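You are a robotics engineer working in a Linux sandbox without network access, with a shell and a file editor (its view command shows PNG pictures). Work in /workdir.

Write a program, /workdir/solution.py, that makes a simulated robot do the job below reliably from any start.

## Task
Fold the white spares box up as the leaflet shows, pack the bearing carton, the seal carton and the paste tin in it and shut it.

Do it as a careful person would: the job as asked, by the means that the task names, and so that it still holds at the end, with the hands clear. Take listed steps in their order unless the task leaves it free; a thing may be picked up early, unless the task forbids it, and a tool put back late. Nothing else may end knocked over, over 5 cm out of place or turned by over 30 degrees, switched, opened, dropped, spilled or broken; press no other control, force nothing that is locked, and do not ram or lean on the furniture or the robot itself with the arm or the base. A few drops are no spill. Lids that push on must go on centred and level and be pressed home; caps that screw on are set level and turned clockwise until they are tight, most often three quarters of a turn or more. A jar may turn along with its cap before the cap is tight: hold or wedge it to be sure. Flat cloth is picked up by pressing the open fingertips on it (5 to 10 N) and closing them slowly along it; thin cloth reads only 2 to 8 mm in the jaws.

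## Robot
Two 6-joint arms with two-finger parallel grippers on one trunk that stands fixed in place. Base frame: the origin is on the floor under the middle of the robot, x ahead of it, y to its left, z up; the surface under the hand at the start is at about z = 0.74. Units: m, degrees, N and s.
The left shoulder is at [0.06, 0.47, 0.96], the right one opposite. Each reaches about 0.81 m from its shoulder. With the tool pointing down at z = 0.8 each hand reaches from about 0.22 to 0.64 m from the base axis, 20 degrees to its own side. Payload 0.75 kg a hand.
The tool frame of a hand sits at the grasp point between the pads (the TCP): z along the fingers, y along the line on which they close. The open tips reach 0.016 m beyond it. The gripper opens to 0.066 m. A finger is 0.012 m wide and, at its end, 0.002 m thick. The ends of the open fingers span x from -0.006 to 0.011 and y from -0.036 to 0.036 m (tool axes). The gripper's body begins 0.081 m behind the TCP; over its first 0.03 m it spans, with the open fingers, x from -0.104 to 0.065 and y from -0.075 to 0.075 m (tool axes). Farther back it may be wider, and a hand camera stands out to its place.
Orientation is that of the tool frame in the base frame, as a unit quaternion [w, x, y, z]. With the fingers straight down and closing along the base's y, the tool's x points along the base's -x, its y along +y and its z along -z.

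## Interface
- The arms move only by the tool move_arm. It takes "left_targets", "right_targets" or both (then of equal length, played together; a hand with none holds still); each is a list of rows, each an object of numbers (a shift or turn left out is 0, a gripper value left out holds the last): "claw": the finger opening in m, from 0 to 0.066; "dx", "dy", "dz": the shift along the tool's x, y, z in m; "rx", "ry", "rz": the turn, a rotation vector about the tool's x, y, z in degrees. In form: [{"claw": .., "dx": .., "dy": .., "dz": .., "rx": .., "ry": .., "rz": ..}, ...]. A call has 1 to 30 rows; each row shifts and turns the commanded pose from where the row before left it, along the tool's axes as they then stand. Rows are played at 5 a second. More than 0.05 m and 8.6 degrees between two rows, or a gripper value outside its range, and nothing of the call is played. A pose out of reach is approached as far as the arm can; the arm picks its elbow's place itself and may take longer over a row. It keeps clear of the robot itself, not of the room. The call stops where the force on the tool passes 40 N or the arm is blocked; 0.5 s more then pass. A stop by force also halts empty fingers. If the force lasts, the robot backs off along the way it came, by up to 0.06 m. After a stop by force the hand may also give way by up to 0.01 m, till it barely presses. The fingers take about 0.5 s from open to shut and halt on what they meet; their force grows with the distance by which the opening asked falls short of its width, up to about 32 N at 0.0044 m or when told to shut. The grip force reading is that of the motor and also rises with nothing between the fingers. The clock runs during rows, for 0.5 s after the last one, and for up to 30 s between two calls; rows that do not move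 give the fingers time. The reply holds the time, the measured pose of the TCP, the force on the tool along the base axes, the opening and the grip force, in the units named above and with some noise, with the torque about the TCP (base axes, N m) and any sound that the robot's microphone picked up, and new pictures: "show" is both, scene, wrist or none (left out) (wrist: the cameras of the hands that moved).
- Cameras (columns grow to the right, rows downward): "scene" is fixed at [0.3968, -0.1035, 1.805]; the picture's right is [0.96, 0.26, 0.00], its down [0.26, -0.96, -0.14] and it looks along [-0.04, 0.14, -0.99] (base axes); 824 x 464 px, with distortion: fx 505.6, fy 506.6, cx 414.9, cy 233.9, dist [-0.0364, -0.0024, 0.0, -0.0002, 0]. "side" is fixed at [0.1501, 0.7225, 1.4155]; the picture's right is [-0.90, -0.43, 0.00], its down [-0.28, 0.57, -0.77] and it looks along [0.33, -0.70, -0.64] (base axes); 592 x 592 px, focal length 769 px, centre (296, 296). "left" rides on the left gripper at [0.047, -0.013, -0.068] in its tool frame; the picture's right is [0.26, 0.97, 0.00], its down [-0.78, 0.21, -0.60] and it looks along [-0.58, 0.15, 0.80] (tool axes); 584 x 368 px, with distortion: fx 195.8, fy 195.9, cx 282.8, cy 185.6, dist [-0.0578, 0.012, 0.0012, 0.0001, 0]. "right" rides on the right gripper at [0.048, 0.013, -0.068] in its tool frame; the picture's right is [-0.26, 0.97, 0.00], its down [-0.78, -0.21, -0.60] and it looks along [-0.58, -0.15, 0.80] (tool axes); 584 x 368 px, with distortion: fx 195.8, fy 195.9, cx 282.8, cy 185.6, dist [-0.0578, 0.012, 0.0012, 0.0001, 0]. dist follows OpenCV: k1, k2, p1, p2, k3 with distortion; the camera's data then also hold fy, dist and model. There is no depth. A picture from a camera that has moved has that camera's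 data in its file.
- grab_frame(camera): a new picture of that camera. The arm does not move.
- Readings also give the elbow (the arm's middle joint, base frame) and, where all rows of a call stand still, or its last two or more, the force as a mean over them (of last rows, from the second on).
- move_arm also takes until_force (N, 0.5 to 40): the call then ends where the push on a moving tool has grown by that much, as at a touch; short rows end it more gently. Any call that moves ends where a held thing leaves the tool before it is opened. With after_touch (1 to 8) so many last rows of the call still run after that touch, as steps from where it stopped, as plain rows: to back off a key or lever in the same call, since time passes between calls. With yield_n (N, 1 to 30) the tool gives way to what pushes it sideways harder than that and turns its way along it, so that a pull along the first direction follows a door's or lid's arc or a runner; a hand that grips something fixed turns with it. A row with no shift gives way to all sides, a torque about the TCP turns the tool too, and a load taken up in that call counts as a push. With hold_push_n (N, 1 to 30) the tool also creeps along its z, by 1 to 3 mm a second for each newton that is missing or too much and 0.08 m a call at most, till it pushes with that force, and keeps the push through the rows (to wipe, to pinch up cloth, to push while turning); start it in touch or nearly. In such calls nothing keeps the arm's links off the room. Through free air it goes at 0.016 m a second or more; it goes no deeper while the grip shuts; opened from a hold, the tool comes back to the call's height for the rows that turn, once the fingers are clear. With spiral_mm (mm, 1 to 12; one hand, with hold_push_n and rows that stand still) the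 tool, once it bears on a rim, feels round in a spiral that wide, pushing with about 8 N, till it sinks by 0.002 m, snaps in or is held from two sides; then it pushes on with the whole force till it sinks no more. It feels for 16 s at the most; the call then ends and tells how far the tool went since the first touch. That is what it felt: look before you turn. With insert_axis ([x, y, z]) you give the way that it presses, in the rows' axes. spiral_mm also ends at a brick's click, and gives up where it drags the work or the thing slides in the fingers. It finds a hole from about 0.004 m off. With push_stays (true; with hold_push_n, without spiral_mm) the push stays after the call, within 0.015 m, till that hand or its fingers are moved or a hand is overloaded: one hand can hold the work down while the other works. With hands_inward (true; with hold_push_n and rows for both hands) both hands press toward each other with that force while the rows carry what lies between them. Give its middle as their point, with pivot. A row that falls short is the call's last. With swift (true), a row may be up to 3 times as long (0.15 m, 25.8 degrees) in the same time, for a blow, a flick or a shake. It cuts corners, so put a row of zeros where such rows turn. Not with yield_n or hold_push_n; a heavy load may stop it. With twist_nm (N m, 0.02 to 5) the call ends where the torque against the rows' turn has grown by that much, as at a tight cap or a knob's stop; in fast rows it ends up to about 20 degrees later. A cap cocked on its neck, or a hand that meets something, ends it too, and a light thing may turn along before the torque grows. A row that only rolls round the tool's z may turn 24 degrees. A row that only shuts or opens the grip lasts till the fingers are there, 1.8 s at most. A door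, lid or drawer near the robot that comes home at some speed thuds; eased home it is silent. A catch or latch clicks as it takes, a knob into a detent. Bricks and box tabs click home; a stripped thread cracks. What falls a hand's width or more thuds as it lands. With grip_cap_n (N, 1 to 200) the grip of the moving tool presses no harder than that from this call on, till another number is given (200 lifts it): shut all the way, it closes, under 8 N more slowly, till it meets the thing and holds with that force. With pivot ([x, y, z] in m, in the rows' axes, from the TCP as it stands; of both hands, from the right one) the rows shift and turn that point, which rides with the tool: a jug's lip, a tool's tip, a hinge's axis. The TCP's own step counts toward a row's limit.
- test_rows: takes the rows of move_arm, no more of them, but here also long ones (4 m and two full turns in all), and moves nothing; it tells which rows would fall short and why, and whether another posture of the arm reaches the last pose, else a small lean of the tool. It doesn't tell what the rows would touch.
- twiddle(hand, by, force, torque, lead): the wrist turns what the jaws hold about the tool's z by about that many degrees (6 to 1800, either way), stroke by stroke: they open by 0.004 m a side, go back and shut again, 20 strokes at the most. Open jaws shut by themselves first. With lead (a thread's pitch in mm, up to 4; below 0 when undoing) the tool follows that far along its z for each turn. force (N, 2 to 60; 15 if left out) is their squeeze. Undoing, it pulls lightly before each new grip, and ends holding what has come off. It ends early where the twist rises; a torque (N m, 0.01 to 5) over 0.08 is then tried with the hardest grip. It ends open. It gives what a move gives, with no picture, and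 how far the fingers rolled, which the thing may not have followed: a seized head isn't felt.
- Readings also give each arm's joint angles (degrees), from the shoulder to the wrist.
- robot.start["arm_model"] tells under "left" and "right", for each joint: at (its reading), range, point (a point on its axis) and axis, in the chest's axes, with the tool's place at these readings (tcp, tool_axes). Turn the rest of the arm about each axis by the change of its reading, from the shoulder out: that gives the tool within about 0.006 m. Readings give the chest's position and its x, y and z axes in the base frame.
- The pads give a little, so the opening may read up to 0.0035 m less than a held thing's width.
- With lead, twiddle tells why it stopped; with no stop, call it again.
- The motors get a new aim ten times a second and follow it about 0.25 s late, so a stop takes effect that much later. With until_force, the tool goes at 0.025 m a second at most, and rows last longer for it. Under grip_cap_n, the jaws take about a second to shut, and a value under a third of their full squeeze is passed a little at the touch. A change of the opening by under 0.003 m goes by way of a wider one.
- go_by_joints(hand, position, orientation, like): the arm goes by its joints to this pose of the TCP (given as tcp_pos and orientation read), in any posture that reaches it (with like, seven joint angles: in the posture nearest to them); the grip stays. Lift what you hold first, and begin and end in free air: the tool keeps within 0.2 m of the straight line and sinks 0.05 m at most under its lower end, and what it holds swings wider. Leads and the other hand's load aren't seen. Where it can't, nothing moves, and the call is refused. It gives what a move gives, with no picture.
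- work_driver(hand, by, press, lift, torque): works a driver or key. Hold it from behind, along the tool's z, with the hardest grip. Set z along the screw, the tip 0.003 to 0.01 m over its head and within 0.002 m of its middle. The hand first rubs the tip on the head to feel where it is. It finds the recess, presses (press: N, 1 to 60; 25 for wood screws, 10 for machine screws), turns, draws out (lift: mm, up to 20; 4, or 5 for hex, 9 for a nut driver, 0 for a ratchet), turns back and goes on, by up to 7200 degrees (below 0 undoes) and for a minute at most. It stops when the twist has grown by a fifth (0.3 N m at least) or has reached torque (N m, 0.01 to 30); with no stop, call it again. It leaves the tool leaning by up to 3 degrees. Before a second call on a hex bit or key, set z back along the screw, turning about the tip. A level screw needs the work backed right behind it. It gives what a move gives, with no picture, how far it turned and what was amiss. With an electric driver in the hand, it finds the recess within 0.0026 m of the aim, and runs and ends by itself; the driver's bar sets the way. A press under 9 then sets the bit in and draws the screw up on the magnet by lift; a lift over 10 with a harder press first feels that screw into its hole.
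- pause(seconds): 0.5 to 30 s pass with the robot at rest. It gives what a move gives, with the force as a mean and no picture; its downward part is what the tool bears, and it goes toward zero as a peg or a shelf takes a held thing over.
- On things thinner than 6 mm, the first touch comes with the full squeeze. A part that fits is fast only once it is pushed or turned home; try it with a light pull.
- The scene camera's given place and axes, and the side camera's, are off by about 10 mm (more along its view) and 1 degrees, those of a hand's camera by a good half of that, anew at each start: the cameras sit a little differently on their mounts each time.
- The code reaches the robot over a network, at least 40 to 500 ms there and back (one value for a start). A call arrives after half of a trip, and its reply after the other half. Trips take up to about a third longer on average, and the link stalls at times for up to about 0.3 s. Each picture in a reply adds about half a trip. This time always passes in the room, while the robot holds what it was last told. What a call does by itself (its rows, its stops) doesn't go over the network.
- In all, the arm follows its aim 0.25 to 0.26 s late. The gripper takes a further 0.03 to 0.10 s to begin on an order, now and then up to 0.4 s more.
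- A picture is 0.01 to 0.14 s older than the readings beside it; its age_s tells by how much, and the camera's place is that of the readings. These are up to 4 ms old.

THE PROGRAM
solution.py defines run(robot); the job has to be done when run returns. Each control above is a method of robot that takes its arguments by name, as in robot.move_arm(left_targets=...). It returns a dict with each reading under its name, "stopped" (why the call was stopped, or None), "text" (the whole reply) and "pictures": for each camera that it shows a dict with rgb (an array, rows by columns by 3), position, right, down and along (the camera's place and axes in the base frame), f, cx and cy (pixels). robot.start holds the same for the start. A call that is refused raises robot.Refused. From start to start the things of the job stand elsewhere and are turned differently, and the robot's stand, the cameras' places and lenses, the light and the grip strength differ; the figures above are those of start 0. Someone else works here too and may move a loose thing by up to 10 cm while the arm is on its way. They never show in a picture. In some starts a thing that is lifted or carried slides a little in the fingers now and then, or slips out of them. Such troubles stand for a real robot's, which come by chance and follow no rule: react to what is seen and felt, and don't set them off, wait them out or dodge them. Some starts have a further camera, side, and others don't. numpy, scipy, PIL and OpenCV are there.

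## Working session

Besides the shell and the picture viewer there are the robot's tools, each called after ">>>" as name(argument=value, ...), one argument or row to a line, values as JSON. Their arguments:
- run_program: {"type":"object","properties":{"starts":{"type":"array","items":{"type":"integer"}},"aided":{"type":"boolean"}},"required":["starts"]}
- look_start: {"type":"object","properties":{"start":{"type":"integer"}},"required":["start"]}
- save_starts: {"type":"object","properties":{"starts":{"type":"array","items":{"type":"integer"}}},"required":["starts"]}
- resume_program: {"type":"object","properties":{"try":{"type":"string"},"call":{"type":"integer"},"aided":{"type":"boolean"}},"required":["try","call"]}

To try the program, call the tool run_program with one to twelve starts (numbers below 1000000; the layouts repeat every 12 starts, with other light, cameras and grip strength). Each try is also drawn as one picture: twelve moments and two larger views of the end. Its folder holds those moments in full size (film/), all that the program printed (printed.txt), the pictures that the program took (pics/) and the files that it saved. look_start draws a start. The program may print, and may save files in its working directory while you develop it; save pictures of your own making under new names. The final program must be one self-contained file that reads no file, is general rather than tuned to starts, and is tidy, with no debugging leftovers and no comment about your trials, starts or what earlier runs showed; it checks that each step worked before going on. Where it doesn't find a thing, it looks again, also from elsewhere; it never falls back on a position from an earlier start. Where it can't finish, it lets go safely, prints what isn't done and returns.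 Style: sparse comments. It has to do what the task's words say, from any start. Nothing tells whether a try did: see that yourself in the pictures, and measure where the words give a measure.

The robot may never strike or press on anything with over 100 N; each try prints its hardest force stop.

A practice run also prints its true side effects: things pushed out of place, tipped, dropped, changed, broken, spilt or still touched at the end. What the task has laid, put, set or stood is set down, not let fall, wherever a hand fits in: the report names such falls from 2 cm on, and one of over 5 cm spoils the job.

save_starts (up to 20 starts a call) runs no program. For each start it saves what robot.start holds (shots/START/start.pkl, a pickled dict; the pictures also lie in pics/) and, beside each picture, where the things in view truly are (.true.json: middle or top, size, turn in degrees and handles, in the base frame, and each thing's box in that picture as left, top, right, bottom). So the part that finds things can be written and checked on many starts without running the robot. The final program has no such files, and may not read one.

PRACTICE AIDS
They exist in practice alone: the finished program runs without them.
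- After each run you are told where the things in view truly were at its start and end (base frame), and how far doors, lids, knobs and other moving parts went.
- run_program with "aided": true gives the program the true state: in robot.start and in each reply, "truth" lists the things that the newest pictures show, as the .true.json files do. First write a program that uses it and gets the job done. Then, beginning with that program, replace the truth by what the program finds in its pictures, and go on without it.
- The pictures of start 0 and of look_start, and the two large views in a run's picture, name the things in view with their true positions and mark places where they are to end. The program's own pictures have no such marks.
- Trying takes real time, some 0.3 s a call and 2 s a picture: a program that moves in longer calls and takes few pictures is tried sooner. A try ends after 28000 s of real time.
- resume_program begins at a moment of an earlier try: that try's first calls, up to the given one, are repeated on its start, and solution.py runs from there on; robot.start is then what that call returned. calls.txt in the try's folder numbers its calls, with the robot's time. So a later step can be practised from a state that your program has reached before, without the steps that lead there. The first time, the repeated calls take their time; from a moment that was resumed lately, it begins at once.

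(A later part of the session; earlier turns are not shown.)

View /workdir/my/all_scene.png

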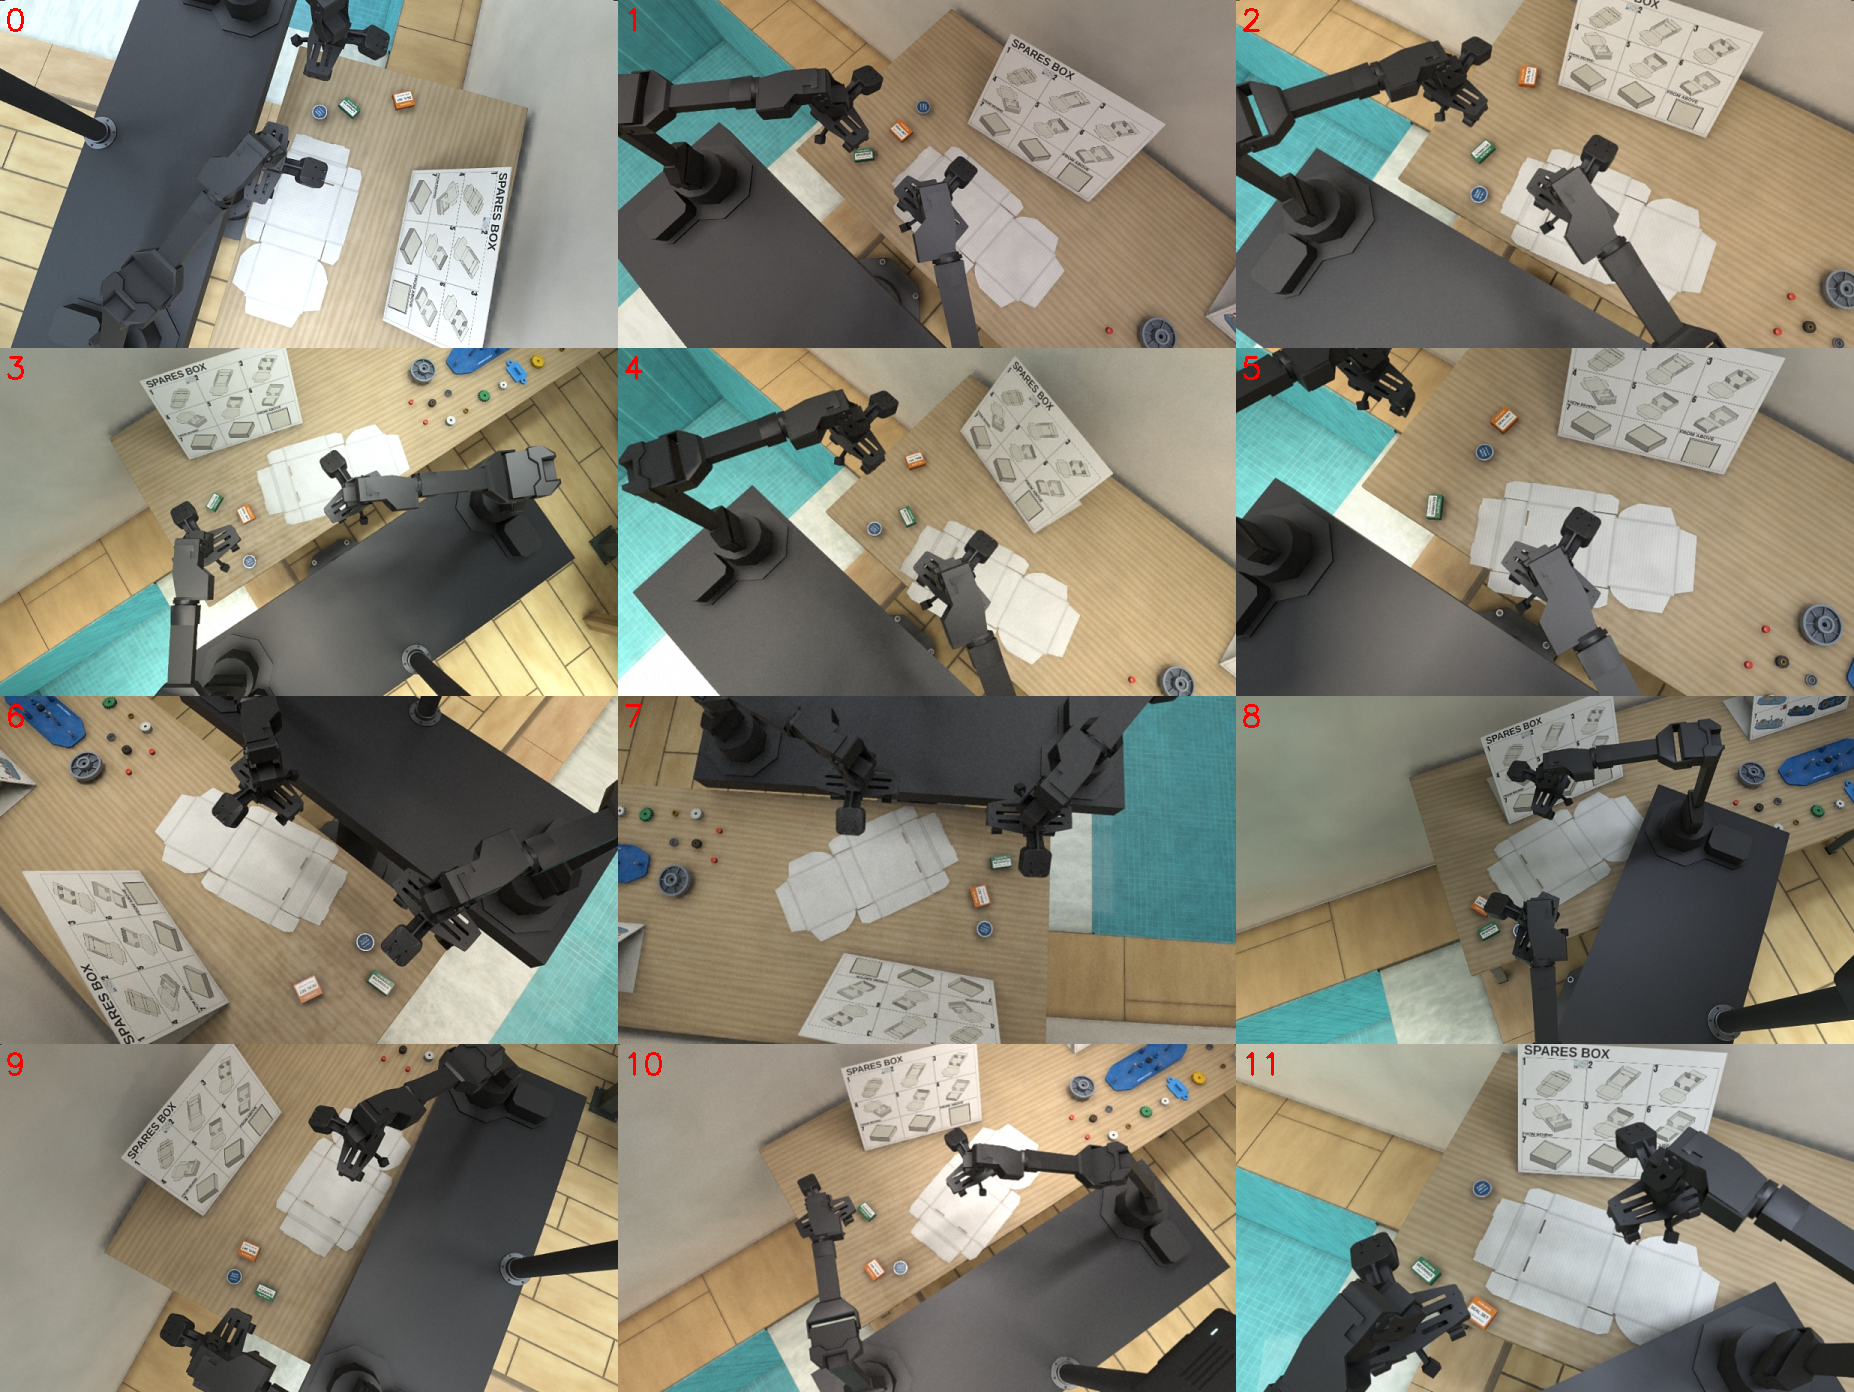

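View /workdir/my/all_side.png

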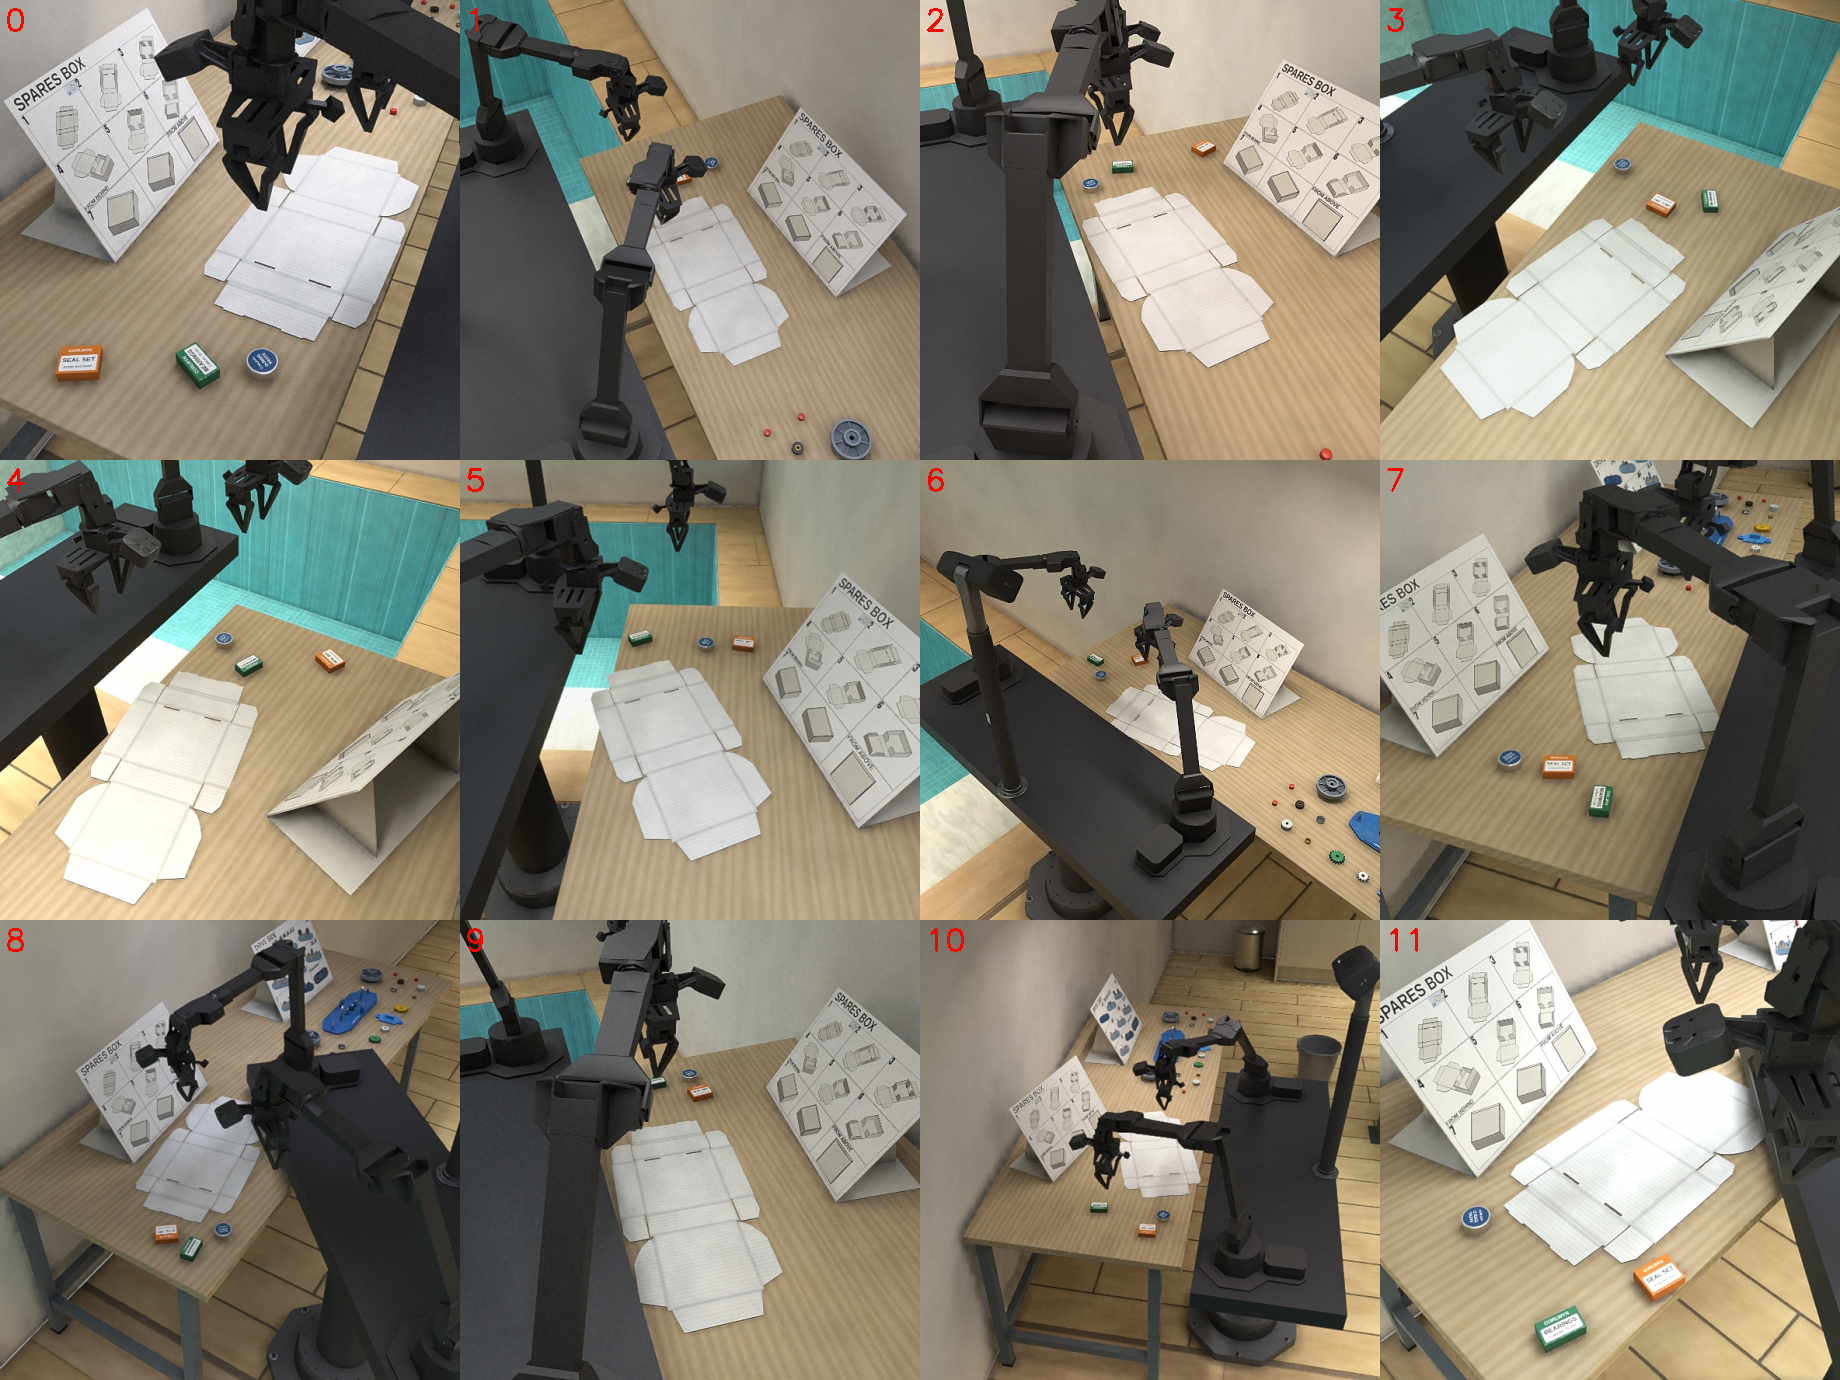

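```bash
cd /workdir && python3 -c "
import cv2,numpy as np
a=cv2.imread('shots/11/pics/000_scene.png')[0:190,360:670]
b=cv2.imread('shots/2/pics/000_scene.png')[0:190,400:710]
cv2.imwrite('my/leaf.png',np.vstack([cv2.resize(a,None,fx=4.5,fy=4.5,interpolation=cv2.INTER_CUBIC),cv2.resize(b,None,fx=4.5,fy=4.5,interpolation=cv2.INTER_CUBIC)]))
"
python3 -c "
import json,pickle,glob
for i in [1,13]:
    T={}
    for f in glob.glob(f'shots/{i}/pics/*.true.json'):
        for t in json.load(open(f))['things']: T[t['name']]=t
    for n,t in T.items():
        t.pop('box',0);print(t)
"
```

```text
{'name': 'white spares box', 'centre': [0.471, -0.048, 0.741], 'size': [0.173, 0.163, 0.003], 'yaw': 180.0, 'tilt': 0, 'foot_top_z': [0.74, 0.743]}
{'name': 'bearing carton', 'centre': [0.398, 0.26, 0.749], 'size': [0.058, 0.034, 0.019], 'yaw': -40.0, 'tilt': 0, 'foot_top_z': [0.74, 0.759]}
{'name': 'white spares box inside', 'top': [0.471, -0.05, 0.743], 'size': [0.146, 0.126], 'yaw': 180.0}
{'name': 'seal carton', 'centre': [0.528, 0.232, 0.749], 'size': [0.056, 0.046, 0.018], 'yaw': -94.0, 'tilt': 0, 'foot_top_z': [0.74, 0.758]}
{'name': 'paste tin', 'centre': [0.629, 0.236, 0.749], 'size': [0.044, 0.044, 0.019], 'yaw': 45.0, 'tilt': 0, 'foot_top_z': [0.74, 0.759]}
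{'name': 'white spares box right side', 'centre': [0.359, -0.047, 0.741], 'moves': 'turns', 'axis': [0.01, 1.0, 0.0], 'pivot': [0.384, -0.048, 0.741], 'now': 0.0, 'shut_open': [90.0, 0.0]}
{'name': 'white spares box right front ear', 'centre': [0.36, 0.06, 0.741], 'handles': [[0.364, 0.083, 0.741]], 'moves': 'turns', 'axis': [1.0, -0.01, 0.0], 'pivot': [0.359, 0.031, 0.741], 'now': -0.0, 'shut_open': [90.0, 0.0]}
{'name': 'white spares box right back ear', 'centre': [0.358, -0.154, 0.741], 'handles': [[0.362, -0.176, 0.741]], 'moves': 'turns', 'axis': [-1.0, 0.01, 0.0], 'pivot': [0.358, -0.126, 0.741], 'now': 0.0, 'shut_open': [90.0, 0.0]}
{'name': 'white spares box front wall', 'centre': [0.472, 0.059, 0.741], 'moves': 'turns', 'axis': [1.0, -0.01, 0.0], 'pivot': [0.471, 0.033, 0.741], 'now': -0.0, 'shut_open': [90.0, 0.0]}
{'name': 'white spares box back wall', 'centre': [0.47, -0.155, 0.741], 'moves': 'turns', 'axis': [-1.0, 0.01, 0.0], 'pivot': [0.47, -0.13, 0.741], 'now': -0.0, 'shut_open': [90.0, 0.0]}
{'name': 'white spares box wall top', 'centre': [0.472, 0.088, 0.741], 'moves': 'turns', 'axis': [1.0, -0.01, 0.0], 'pivot': [0.472, 0.084, 0.741], 'now': -0.0, 'shut_open': [90.0, 0.0]}
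{'name': 'white spares box inner wall', 'centre': [0.472, 0.116, 0.741], 'handles': [[0.472, 0.133, 0.741]], 'moves': 'turns', 'axis': [1.0, -0.01, 0.0], 'pivot': [0.472, 0.091, 0.741], 'now': -0.0, 'shut_open': [90.0, 0.0]}
{'name': 'white spares box right lid wing', 'centre': [0.368, -0.26, 0.741], 'handles': [[0.352, -0.272, 0.741]], 'moves': 'turns', 'axis': [0.01, 1.0, 0.0], 'pivot': [0.387, -0.257, 0.741], 'now': 0.0, 'shut_open': [90.0, 0.0]}
{'name': 'white spares box left side', 'centre': [0.583, -0.049, 0.741], 'moves': 'turns', 'axis': [-0.01, -1.0, 0.0], 'pivot': [0.557, -0.049, 0.741], 'now': 0.0, 'shut_open': [90.0, 0.0]}
{'name': 'white spares box lid', 'centre': [0.469, -0.257, 0.741], 'moves': 'turns', 'axis': [-1.0, 0.01, 0.0], 'pivot': [0.47, -0.181, 0.741], 'now': 0.0, 'shut_open': [90.0, 0.0]}
{'name': 'white spares box left front ear', 'centre': [0.584, 0.059, 0.741], 'handles': [[0.574, 0.081, 0.741]], 'moves': 'turns', 'axis': [1.0, -0.01, 0.0], 'pivot': [0.584, 0.029, 0.741], 'now': -0.0, 'shut_open': [90.0, 0.0]}
{'name': 'white spares box', 'centre': [0.471, -0.048, 0.741], 'size': [0.173, 0.163, 0.003], 'yaw': 180.0, 'tilt': 0, 'foot_top_z': [0.74, 0.743]}
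{'name': 'bearing carton', 'centre': [0.398, 0.26, 0.749], 'size': [0.058, 0.034, 0.019], 'yaw': -40.0, 'tilt': 0, 'foot_top_z': [0.74, 0.759]}
{'name': 'white spares box inside', 'top': [0.471, -0.05, 0.743], 'size': [0.146, 0.126], 'yaw': 180.0}
{'name': 'seal carton', 'centre': [0.528, 0.232, 0.749], 'size': [0.056, 0.046, 0.018], 'yaw': -94.0, 'tilt': 0, 'foot_top_z': [0.74, 0.758]}
{'name': 'paste tin', 'centre': [0.629, 0.236, 0.749], 'size': [0.044, 0.044, 0.019], 'yaw': 45.0, 'tilt': 0, 'foot_top_z': [0.74, 0.759]}
{'name': 'white spares box right side', 'centre': [0.359, -0.047, 0.741], 'moves': 'turns', 'axis': [0.01, 1.0, 0.0], 'pivot': [0.384, -0.048, 0.741], 'now': 0.0, 'shut_open': [90.0, 0.0]}
{'name': 'white spares box inner wall', 'centre': [0.472, 0.116, 0.741], 'handles': [[0.472, 0.133, 0.741]], 'moves': 'turns', 'axis': [1.0, -0.01, 0.0], 'pivot': [0.472, 0.091, 0.741], 'now': -0.0, 'shut_open': [90.0, 0.0]}
{'name': 'white spares box right front ear', 'centre': [0.36, 0.06, 0.741], 'handles': [[0.364, 0.083, 0.741]], 'moves': 'turns', 'axis': [1.0, -0.01, 0.0], 'pivot': [0.359, 0.031, 0.741], 'now': -0.0, 'shut_open': [90.0, 0.0]}
{'name': 'white spares box right back ear', 'centre': [0.358, -0.154, 0.741], 'handles': [[0.362, -0.176, 0.741]], 'moves': 'turns', 'axis': [-1.0, 0.01, 0.0], 'pivot': [0.358, -0.126, 0.741], 'now': 0.0, 'shut_open': [90.0, 0.0]}
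{'name': 'white spares box wall top', 'centre': [0.472, 0.088, 0.741], 'moves': 'turns', 'axis': [1.0, -0.01, 0.0], 'pivot': [0.472, 0.084, 0.741], 'now': -0.0, 'shut_open': [90.0, 0.0]}
{'name': 'white spares box front wall', 'centre': [0.472, 0.059, 0.741], 'moves': 'turns', 'axis': [1.0, -0.01, 0.0], 'pivot': [0.471, 0.033, 0.741], 'now': -0.0, 'shut_open': [90.0, 0.0]}
{'name': 'white spares box right lid wing', 'centre': [0.368, -0.26, 0.741], 'handles': [[0.352, -0.272, 0.741]], 'moves': 'turns', 'axis': [0.01, 1.0, 0.0], 'pivot': [0.387, -0.257, 0.741], 'now': 0.0, 'shut_open': [90.0, 0.0]}
{'name': 'white spares box back wall', 'centre': [0.47, -0.155, 0.741], 'moves': 'turns', 'axis': [-1.0, 0.01, 0.0], 'pivot': [0.47, -0.13, 0.741], 'now': -0.0, 'shut_open': [90.0, 0.0]}
{'name': 'white spares box left front ear', 'centre': [0.584, 0.059, 0.741], 'handles': [[0.574, 0.081, 0.741]], 'moves': 'turns', 'axis': [1.0, -0.01, 0.0], 'pivot': [0.584, 0.029, 0.741], 'now': -0.0, 'shut_open': [90.0, 0.0]}
{'name': 'white spares box lid', 'centre': [0.469, -0.257, 0.741], 'moves': 'turns', 'axis': [-1.0, 0.01, 0.0], 'pivot': [0.47, -0.181, 0.741], 'now': 0.0, 'shut_open': [90.0, 0.0]}
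{'name': 'white spares box left side', 'centre': [0.583, -0.049, 0.741], 'moves': 'turns', 'axis': [-0.01, -1.0, 0.0], 'pivot': [0.557, -0.049, 0.741], 'now': 0.0, 'shut_open': [90.0, 0.0]}
```

View /workdir/my/leaf.png

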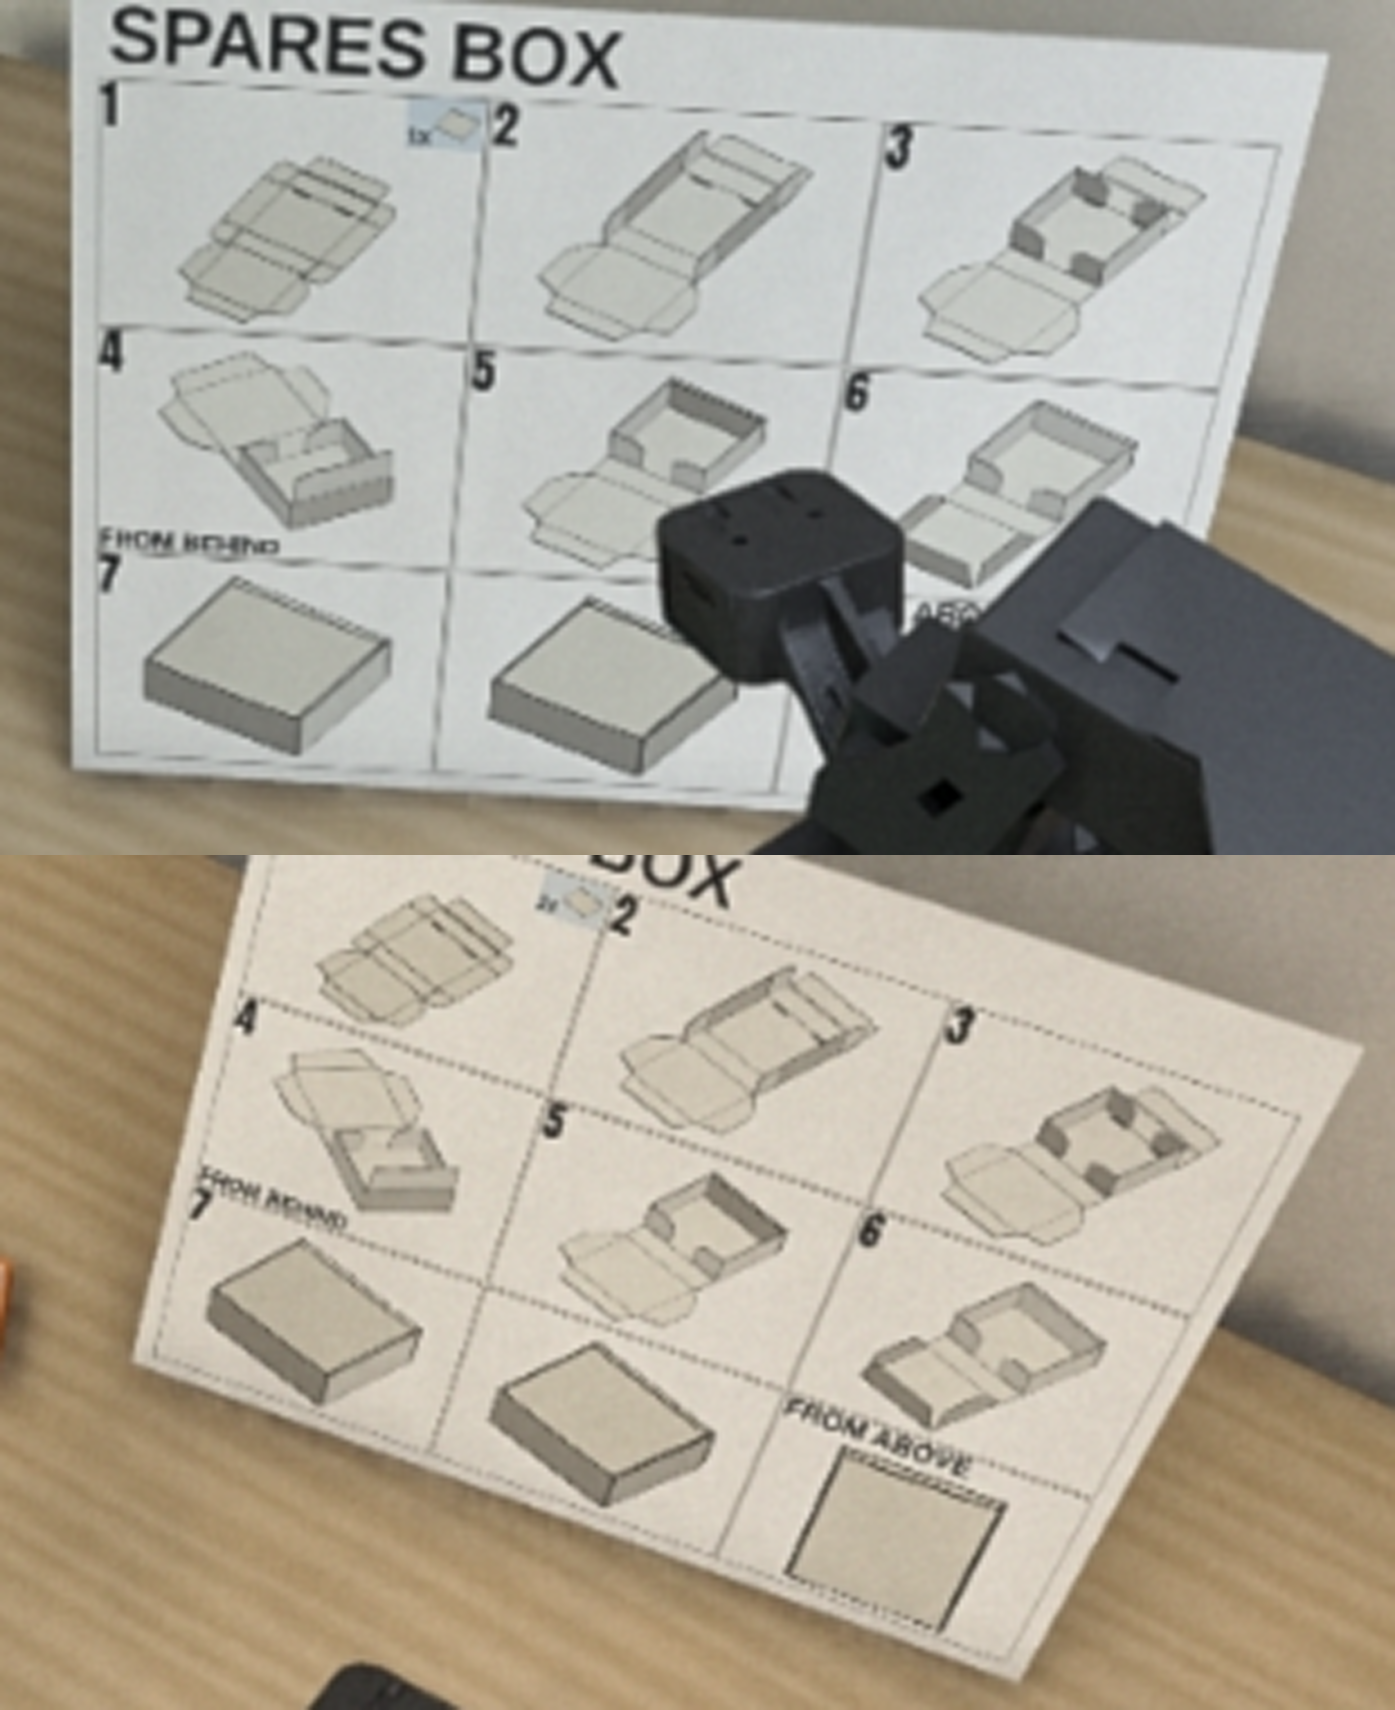

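```bash
cd /workdir
cat > solution.py <<'EOF'
import numpy as np, time, pickle, os
def run(robot):
    print(os.getcwd(), [k for k in robot.start])
    print(robot.start.get('truth'))
    def show(tag, r):
        print(tag, r['t'], r['right_tcp_pos'], r['right_orientation'], r['right_contact_force'], r['right_joint angles'], r['stopped'], round(time.time()-t0,1))
    t0=time.time()
    r=robot.pause(seconds=1); show('pause',r); print(r['text']); print(r.keys())
    for i in range(3):
        r=robot.move_arm(right_targets=[{}]); show('zero',r)
    print(r['text'])
    for d in ['dz','dx','dy']:
        for s in [1,-1,-1,1]:
            r=robot.move_arm(right_targets=[{d:0.01*s}]*5); show(d+str(s),r)
    for i in range(8):
        r=robot.move_arm(right_targets=[{'dz':0.002}]); show('small+',r)
    for i in range(8):
        r=robot.move_arm(right_targets=[{'dz':-0.002}]); show('small-',r)
    for i in range(6):
        r=robot.move_arm(right_targets=[{'dx':0.002}]); show('smallx+',r)
    for i in range(6):
        r=robot.move_arm(right_targets=[{'dx':-0.002}]); show('smallx-',r)
    r=robot.test_rows(right_targets=[{'dy':0.1},{'dy':0.1}]); print(r)
    r=robot.go_by_joints(hand='right',position=[0.36,-0.1,0.85],orientation=[0,0,1,0]); show('gbj',r); print(r['text'])
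    r=robot.move_arm(right_targets=[{'claw':0}]*3,show='both'); show('shut',r)
    print(len(r['truth']))
    r=robot.move_arm(right_targets=[{'dz':0.005}]*24,until_force=5); show('touch',r); print(r['text'])
    for i in range(3):
        r=robot.move_arm(right_targets=[{}]); show('zero',r)
    for i in range(8):
        r=robot.move_arm(right_targets=[{'dz':0.002}]); show('press',r)
    r=robot.grab_frame(camera='right'); print(r.keys(), r['text'])
    r=robot.grab_frame(camera='side')
    for i in range(14):
        r=robot.move_arm(right_targets=[{'dz':-0.003}]); show('rel',r)
    print(r.get('truth'))
EOF
```

```text
(no output)
```

>>> run_program(
  starts=[0],
  aided=true,
)

```text
start 0: the program ran to its end; ended at 71 s after 75 calls; force stops 0; side effects: none; picture: runs/002_start0/film.png
truly, at the start (base frame, m): white spares box middle [0.364, -0.027, 0.741], turned 179.0 degrees; bearing carton middle [0.414, 0.277, 0.749], turned -27.0 degrees; white spares box inside top [0.364, -0.029, 0.743], turned 179.0 degrees; seal carton middle [0.561, 0.343, 0.749], turned -151.0 degrees; paste tin middle [0.335, 0.239, 0.749], turned -33.0 degrees; white spares box right side middle [0.252, -0.025, 0.741], turned to 0.0 degrees (shut 90.0, open 0.0); white spares box right front ear middle [0.254, 0.083, 0.741], turned to -0.0 degrees (shut 90.0, open 0.0); white spares box front wall middle [0.366, 0.08, 0.741], turned to -0.0 degrees (shut 90.0, open 0.0); white spares box wall top middle [0.367, 0.109, 0.741], turned to -0.0 degrees (shut 90.0, open 0.0); white spares box right back ear middle [0.25, -0.131, 0.741], turned to 0.0 degrees (shut 90.0, open 0.0); white spares box back wall middle [0.362, -0.134, 0.741], turned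 to -0.0 degrees (shut 90.0, open 0.0); white spares box inner wall middle [0.368, 0.138, 0.741], turned to -0.0 degrees (shut 90.0, open 0.0); white spares box left side middle [0.476, -0.029, 0.741], turned to 0.0 degrees (shut 90.0, open 0.0); white spares box left front ear middle [0.478, 0.078, 0.741], turned to -0.0 degrees (shut 90.0, open 0.0); white spares box left back ear middle [0.474, -0.136, 0.741], turned to 0.0 degrees (shut 90.0, open 0.0); white spares box right lid wing middle [0.258, -0.237, 0.741], turned to 0.0 degrees (shut 90.0, open 0.0)
truly, at the end (base frame, m): white spares box middle [0.366, -0.025, 0.741], turned 179.0 degrees; bearing carton middle [0.414, 0.277, 0.749], turned -27.0 degrees; white spares box inside top [0.366, -0.027, 0.743], turned 179.0 degrees; seal carton middle [0.561, 0.343, 0.749], turned -151.0 degrees; paste tin middle [0.335, 0.239, 0.749], turned -33.0 degrees; white spares box back wall middle [0.363, -0.132, 0.741], turned to 0.0 degrees (shut 90.0, open 0.0); white spares box right back ear middle [0.252, -0.13, 0.742], turned to 0.1 degrees (shut 90.0, open 0.0); white spares box left back ear middle [0.475, -0.134, 0.742], turned to 0.1 degrees (shut 90.0, open 0.0); white spares box right side middle [0.253, -0.023, 0.742], turned to 0.0 degrees (shut 90.0, open 0.0); white spares box lid middle [0.361, -0.234, 0.741], turned to -0.0 degrees (shut 90.0, open 0.0); white spares box left side middle [0.478, -0.027, 0.742], turned to 0.0 degrees (shut 90.0, open 0.0); white spares box right lid wing middle [0.26, -0.235, 0.742], turned to 0.0 degrees (shut 90.0, open 0.0); white spares box left lid wing middle [0.463, -0.24, 0.742], turned to 0.0 degrees (shut 90.0, open 0.0); white spares box front wall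 middle [0.368, 0.082, 0.741], turned to -0.0 degrees (shut 90.0, open 0.0); white spares box right front ear middle [0.256, 0.085, 0.742], turned to -0.0 degrees (shut 90.0, open 0.0); white spares box wall top middle [0.368, 0.111, 0.741], turned to -0.0 degrees (shut 90.0, open 0.0)
truly, parts that move: white spares box right side turns from 90 (shut) to 0 (open) degrees: 0 at the start, 0 to 0 on the way, 0 at the end; white spares box right front ear turns from 90 (shut) to 0 (open) degrees: -0 at the start, -0 to -0 on the way, -0 at the end; white spares box front wall turns from 90 (shut) to 0 (open) degrees: -0 at the start, -0 to -0 on the way, -0 at the end; white spares box wall top turns from 90 (shut) to 0 (open) degrees: -0 at the start, -0 to -0 on the way, -0 at the end; white spares box right back ear turns from 90 (shut) to 0 (open) degrees: 0 at the start, 0 to 0.1 on the way, 0.1 at the end; white spares box back wall turns from 90 (shut) to 0 (open) degrees: -0 at the start, -0 to 0.1 on the way, 0 at the end; white spares box inner wall turns from 90 (shut) to 0 (open) degrees: -0 at the start, -0 to -0 on the way, -0 at the end; white spares box left side turns from 90 (shut) to 0 (open) degrees: 0 at the start, 0 to 0 on the way, 0 at the end
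 0.046, 0.018], 'yaw': -151.0, 'tilt': 0, 'foot_top_z': [0.74, 0.758]}, {'name': 'paste tin', 'centre': [0.335, 0.239, 0.749], 'size': [0.044, 0.044, 0.019], 'yaw': -33.0, 'tilt': 0, 'foot_top_z': [0.74, 0.759]}, {'name': 'white spares box back wall', 'centre': [0.363, -0.132, 0.741], 'moves': 'turns', 'axis': [-1.0, 0.02, 0.0], 'pivot': [0.364, -0.107, 0.741], 'now': 0.0, 'shut_open': [90.0, 0.0]}, {'name': 'white spares box right back ear', 'centre': [0.252, -0.13, 0.742], 'handles': [[0.255, -0.152, 0.742]], 'moves': 'turns', 'axis': [-1.0, 0.02, 0.0], 'pivot': [0.251, -0.101, 0.742], 'now': 0.1, 'shut_open': [90.0, 0.0]}, {'name': 'white spares box left back ear', 'centre': [0.475, -0.134, 0.742], 'handles': [[0.465, -0.156, 0.742]], 'moves': 'turns', 'axis': [-1.0, 0.02, 0.0], 'pivot': [0.477, -0.105, 0.742], 'now': 0.1, 'shut_open': [90.0, 0.0]}, {'name': 'white spares box right side', 'centre': [0.253, -0.023, 0.742], 'moves': 'turns', 'axis': [0.02, 1.0, 0.0], 'pivot': [0.279, -0.023, 0.741], 'now': 0.0, 'shut_open': [90.0, 0.0]}, {'name': 'white spares box lid', 'centre': [0.361, -0.234, 0.741], 'moves': 'turns', 'axis': [-1.0, 0.02, 0.0], 'pivot': [0.363, -0.158, 0.741], 'now': -0.0, 'shut_open': [90.0, 0.0]}, {'name': 'white spares box left side', 'centre': [0.478, -0.027, 0.742], 'moves': 'turns', 'axis': [-0.02, -1.0, 0.0], 'pivot': [0.452, -0.027, 0.741], 'now': 0.0, 'shut_open': [90.0, 0.0]}, {'name': 'white spares box right lid wing', 'centre': [0.26, -0.235, 0.742], 'handles': [[0.244, -0.247, 0.742]], 'moves': 'turns', 'axis': [0.02, 1.0, 0.0], 'pivot': [0.279, -0.233, 0.741], 'now': 0.0, 'shut_open': [90.0, 0.0]}, {'name': 'white spares box left lid wing', 'centre': [0.463, -0.24, 0.742], 'handles': [[0.478, -0.252, 0.742]], 'moves': 'turns', 'axis': [-0.02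, -1.0, 0.0], 'pivot': [0.443, -0.236, 0.741], 'now': 0.0, 'shut_open': [90.0, 0.0]}, {'name': 'white spares box front wall', 'centre': [0.368, 0.082, 0.741], 'moves': 'turns', 'axis': [1.0, -0.02, 0.0], 'pivot': [0.367, 0.057, 0.741], 'now': -0.0, 'shut_open': [90.0, 0.0]}, {'name': 'white spares box right front ear', 'centre': [0.256, 0.085, 0.742], 'handles': [[0.26, 0.107, 0.742]], 'moves': 'turns', 'axis': [1.0, -0.02, 0.0], 'pivot': [0.254, 0.055, 0.742], 'now': -0.0, 'shut_open': [90.0, 0.0]}, {'name': 'white spares box wall top', 'centre': [0.368, 0.111, 0.741], 'moves': 'turns', 'axis': [1.0, -0.02, 0.0], 'pivot': [0.368, 0.108, 0.741], 'now': -0.0, 'shut_open': [90.0, 0.0]}]
```

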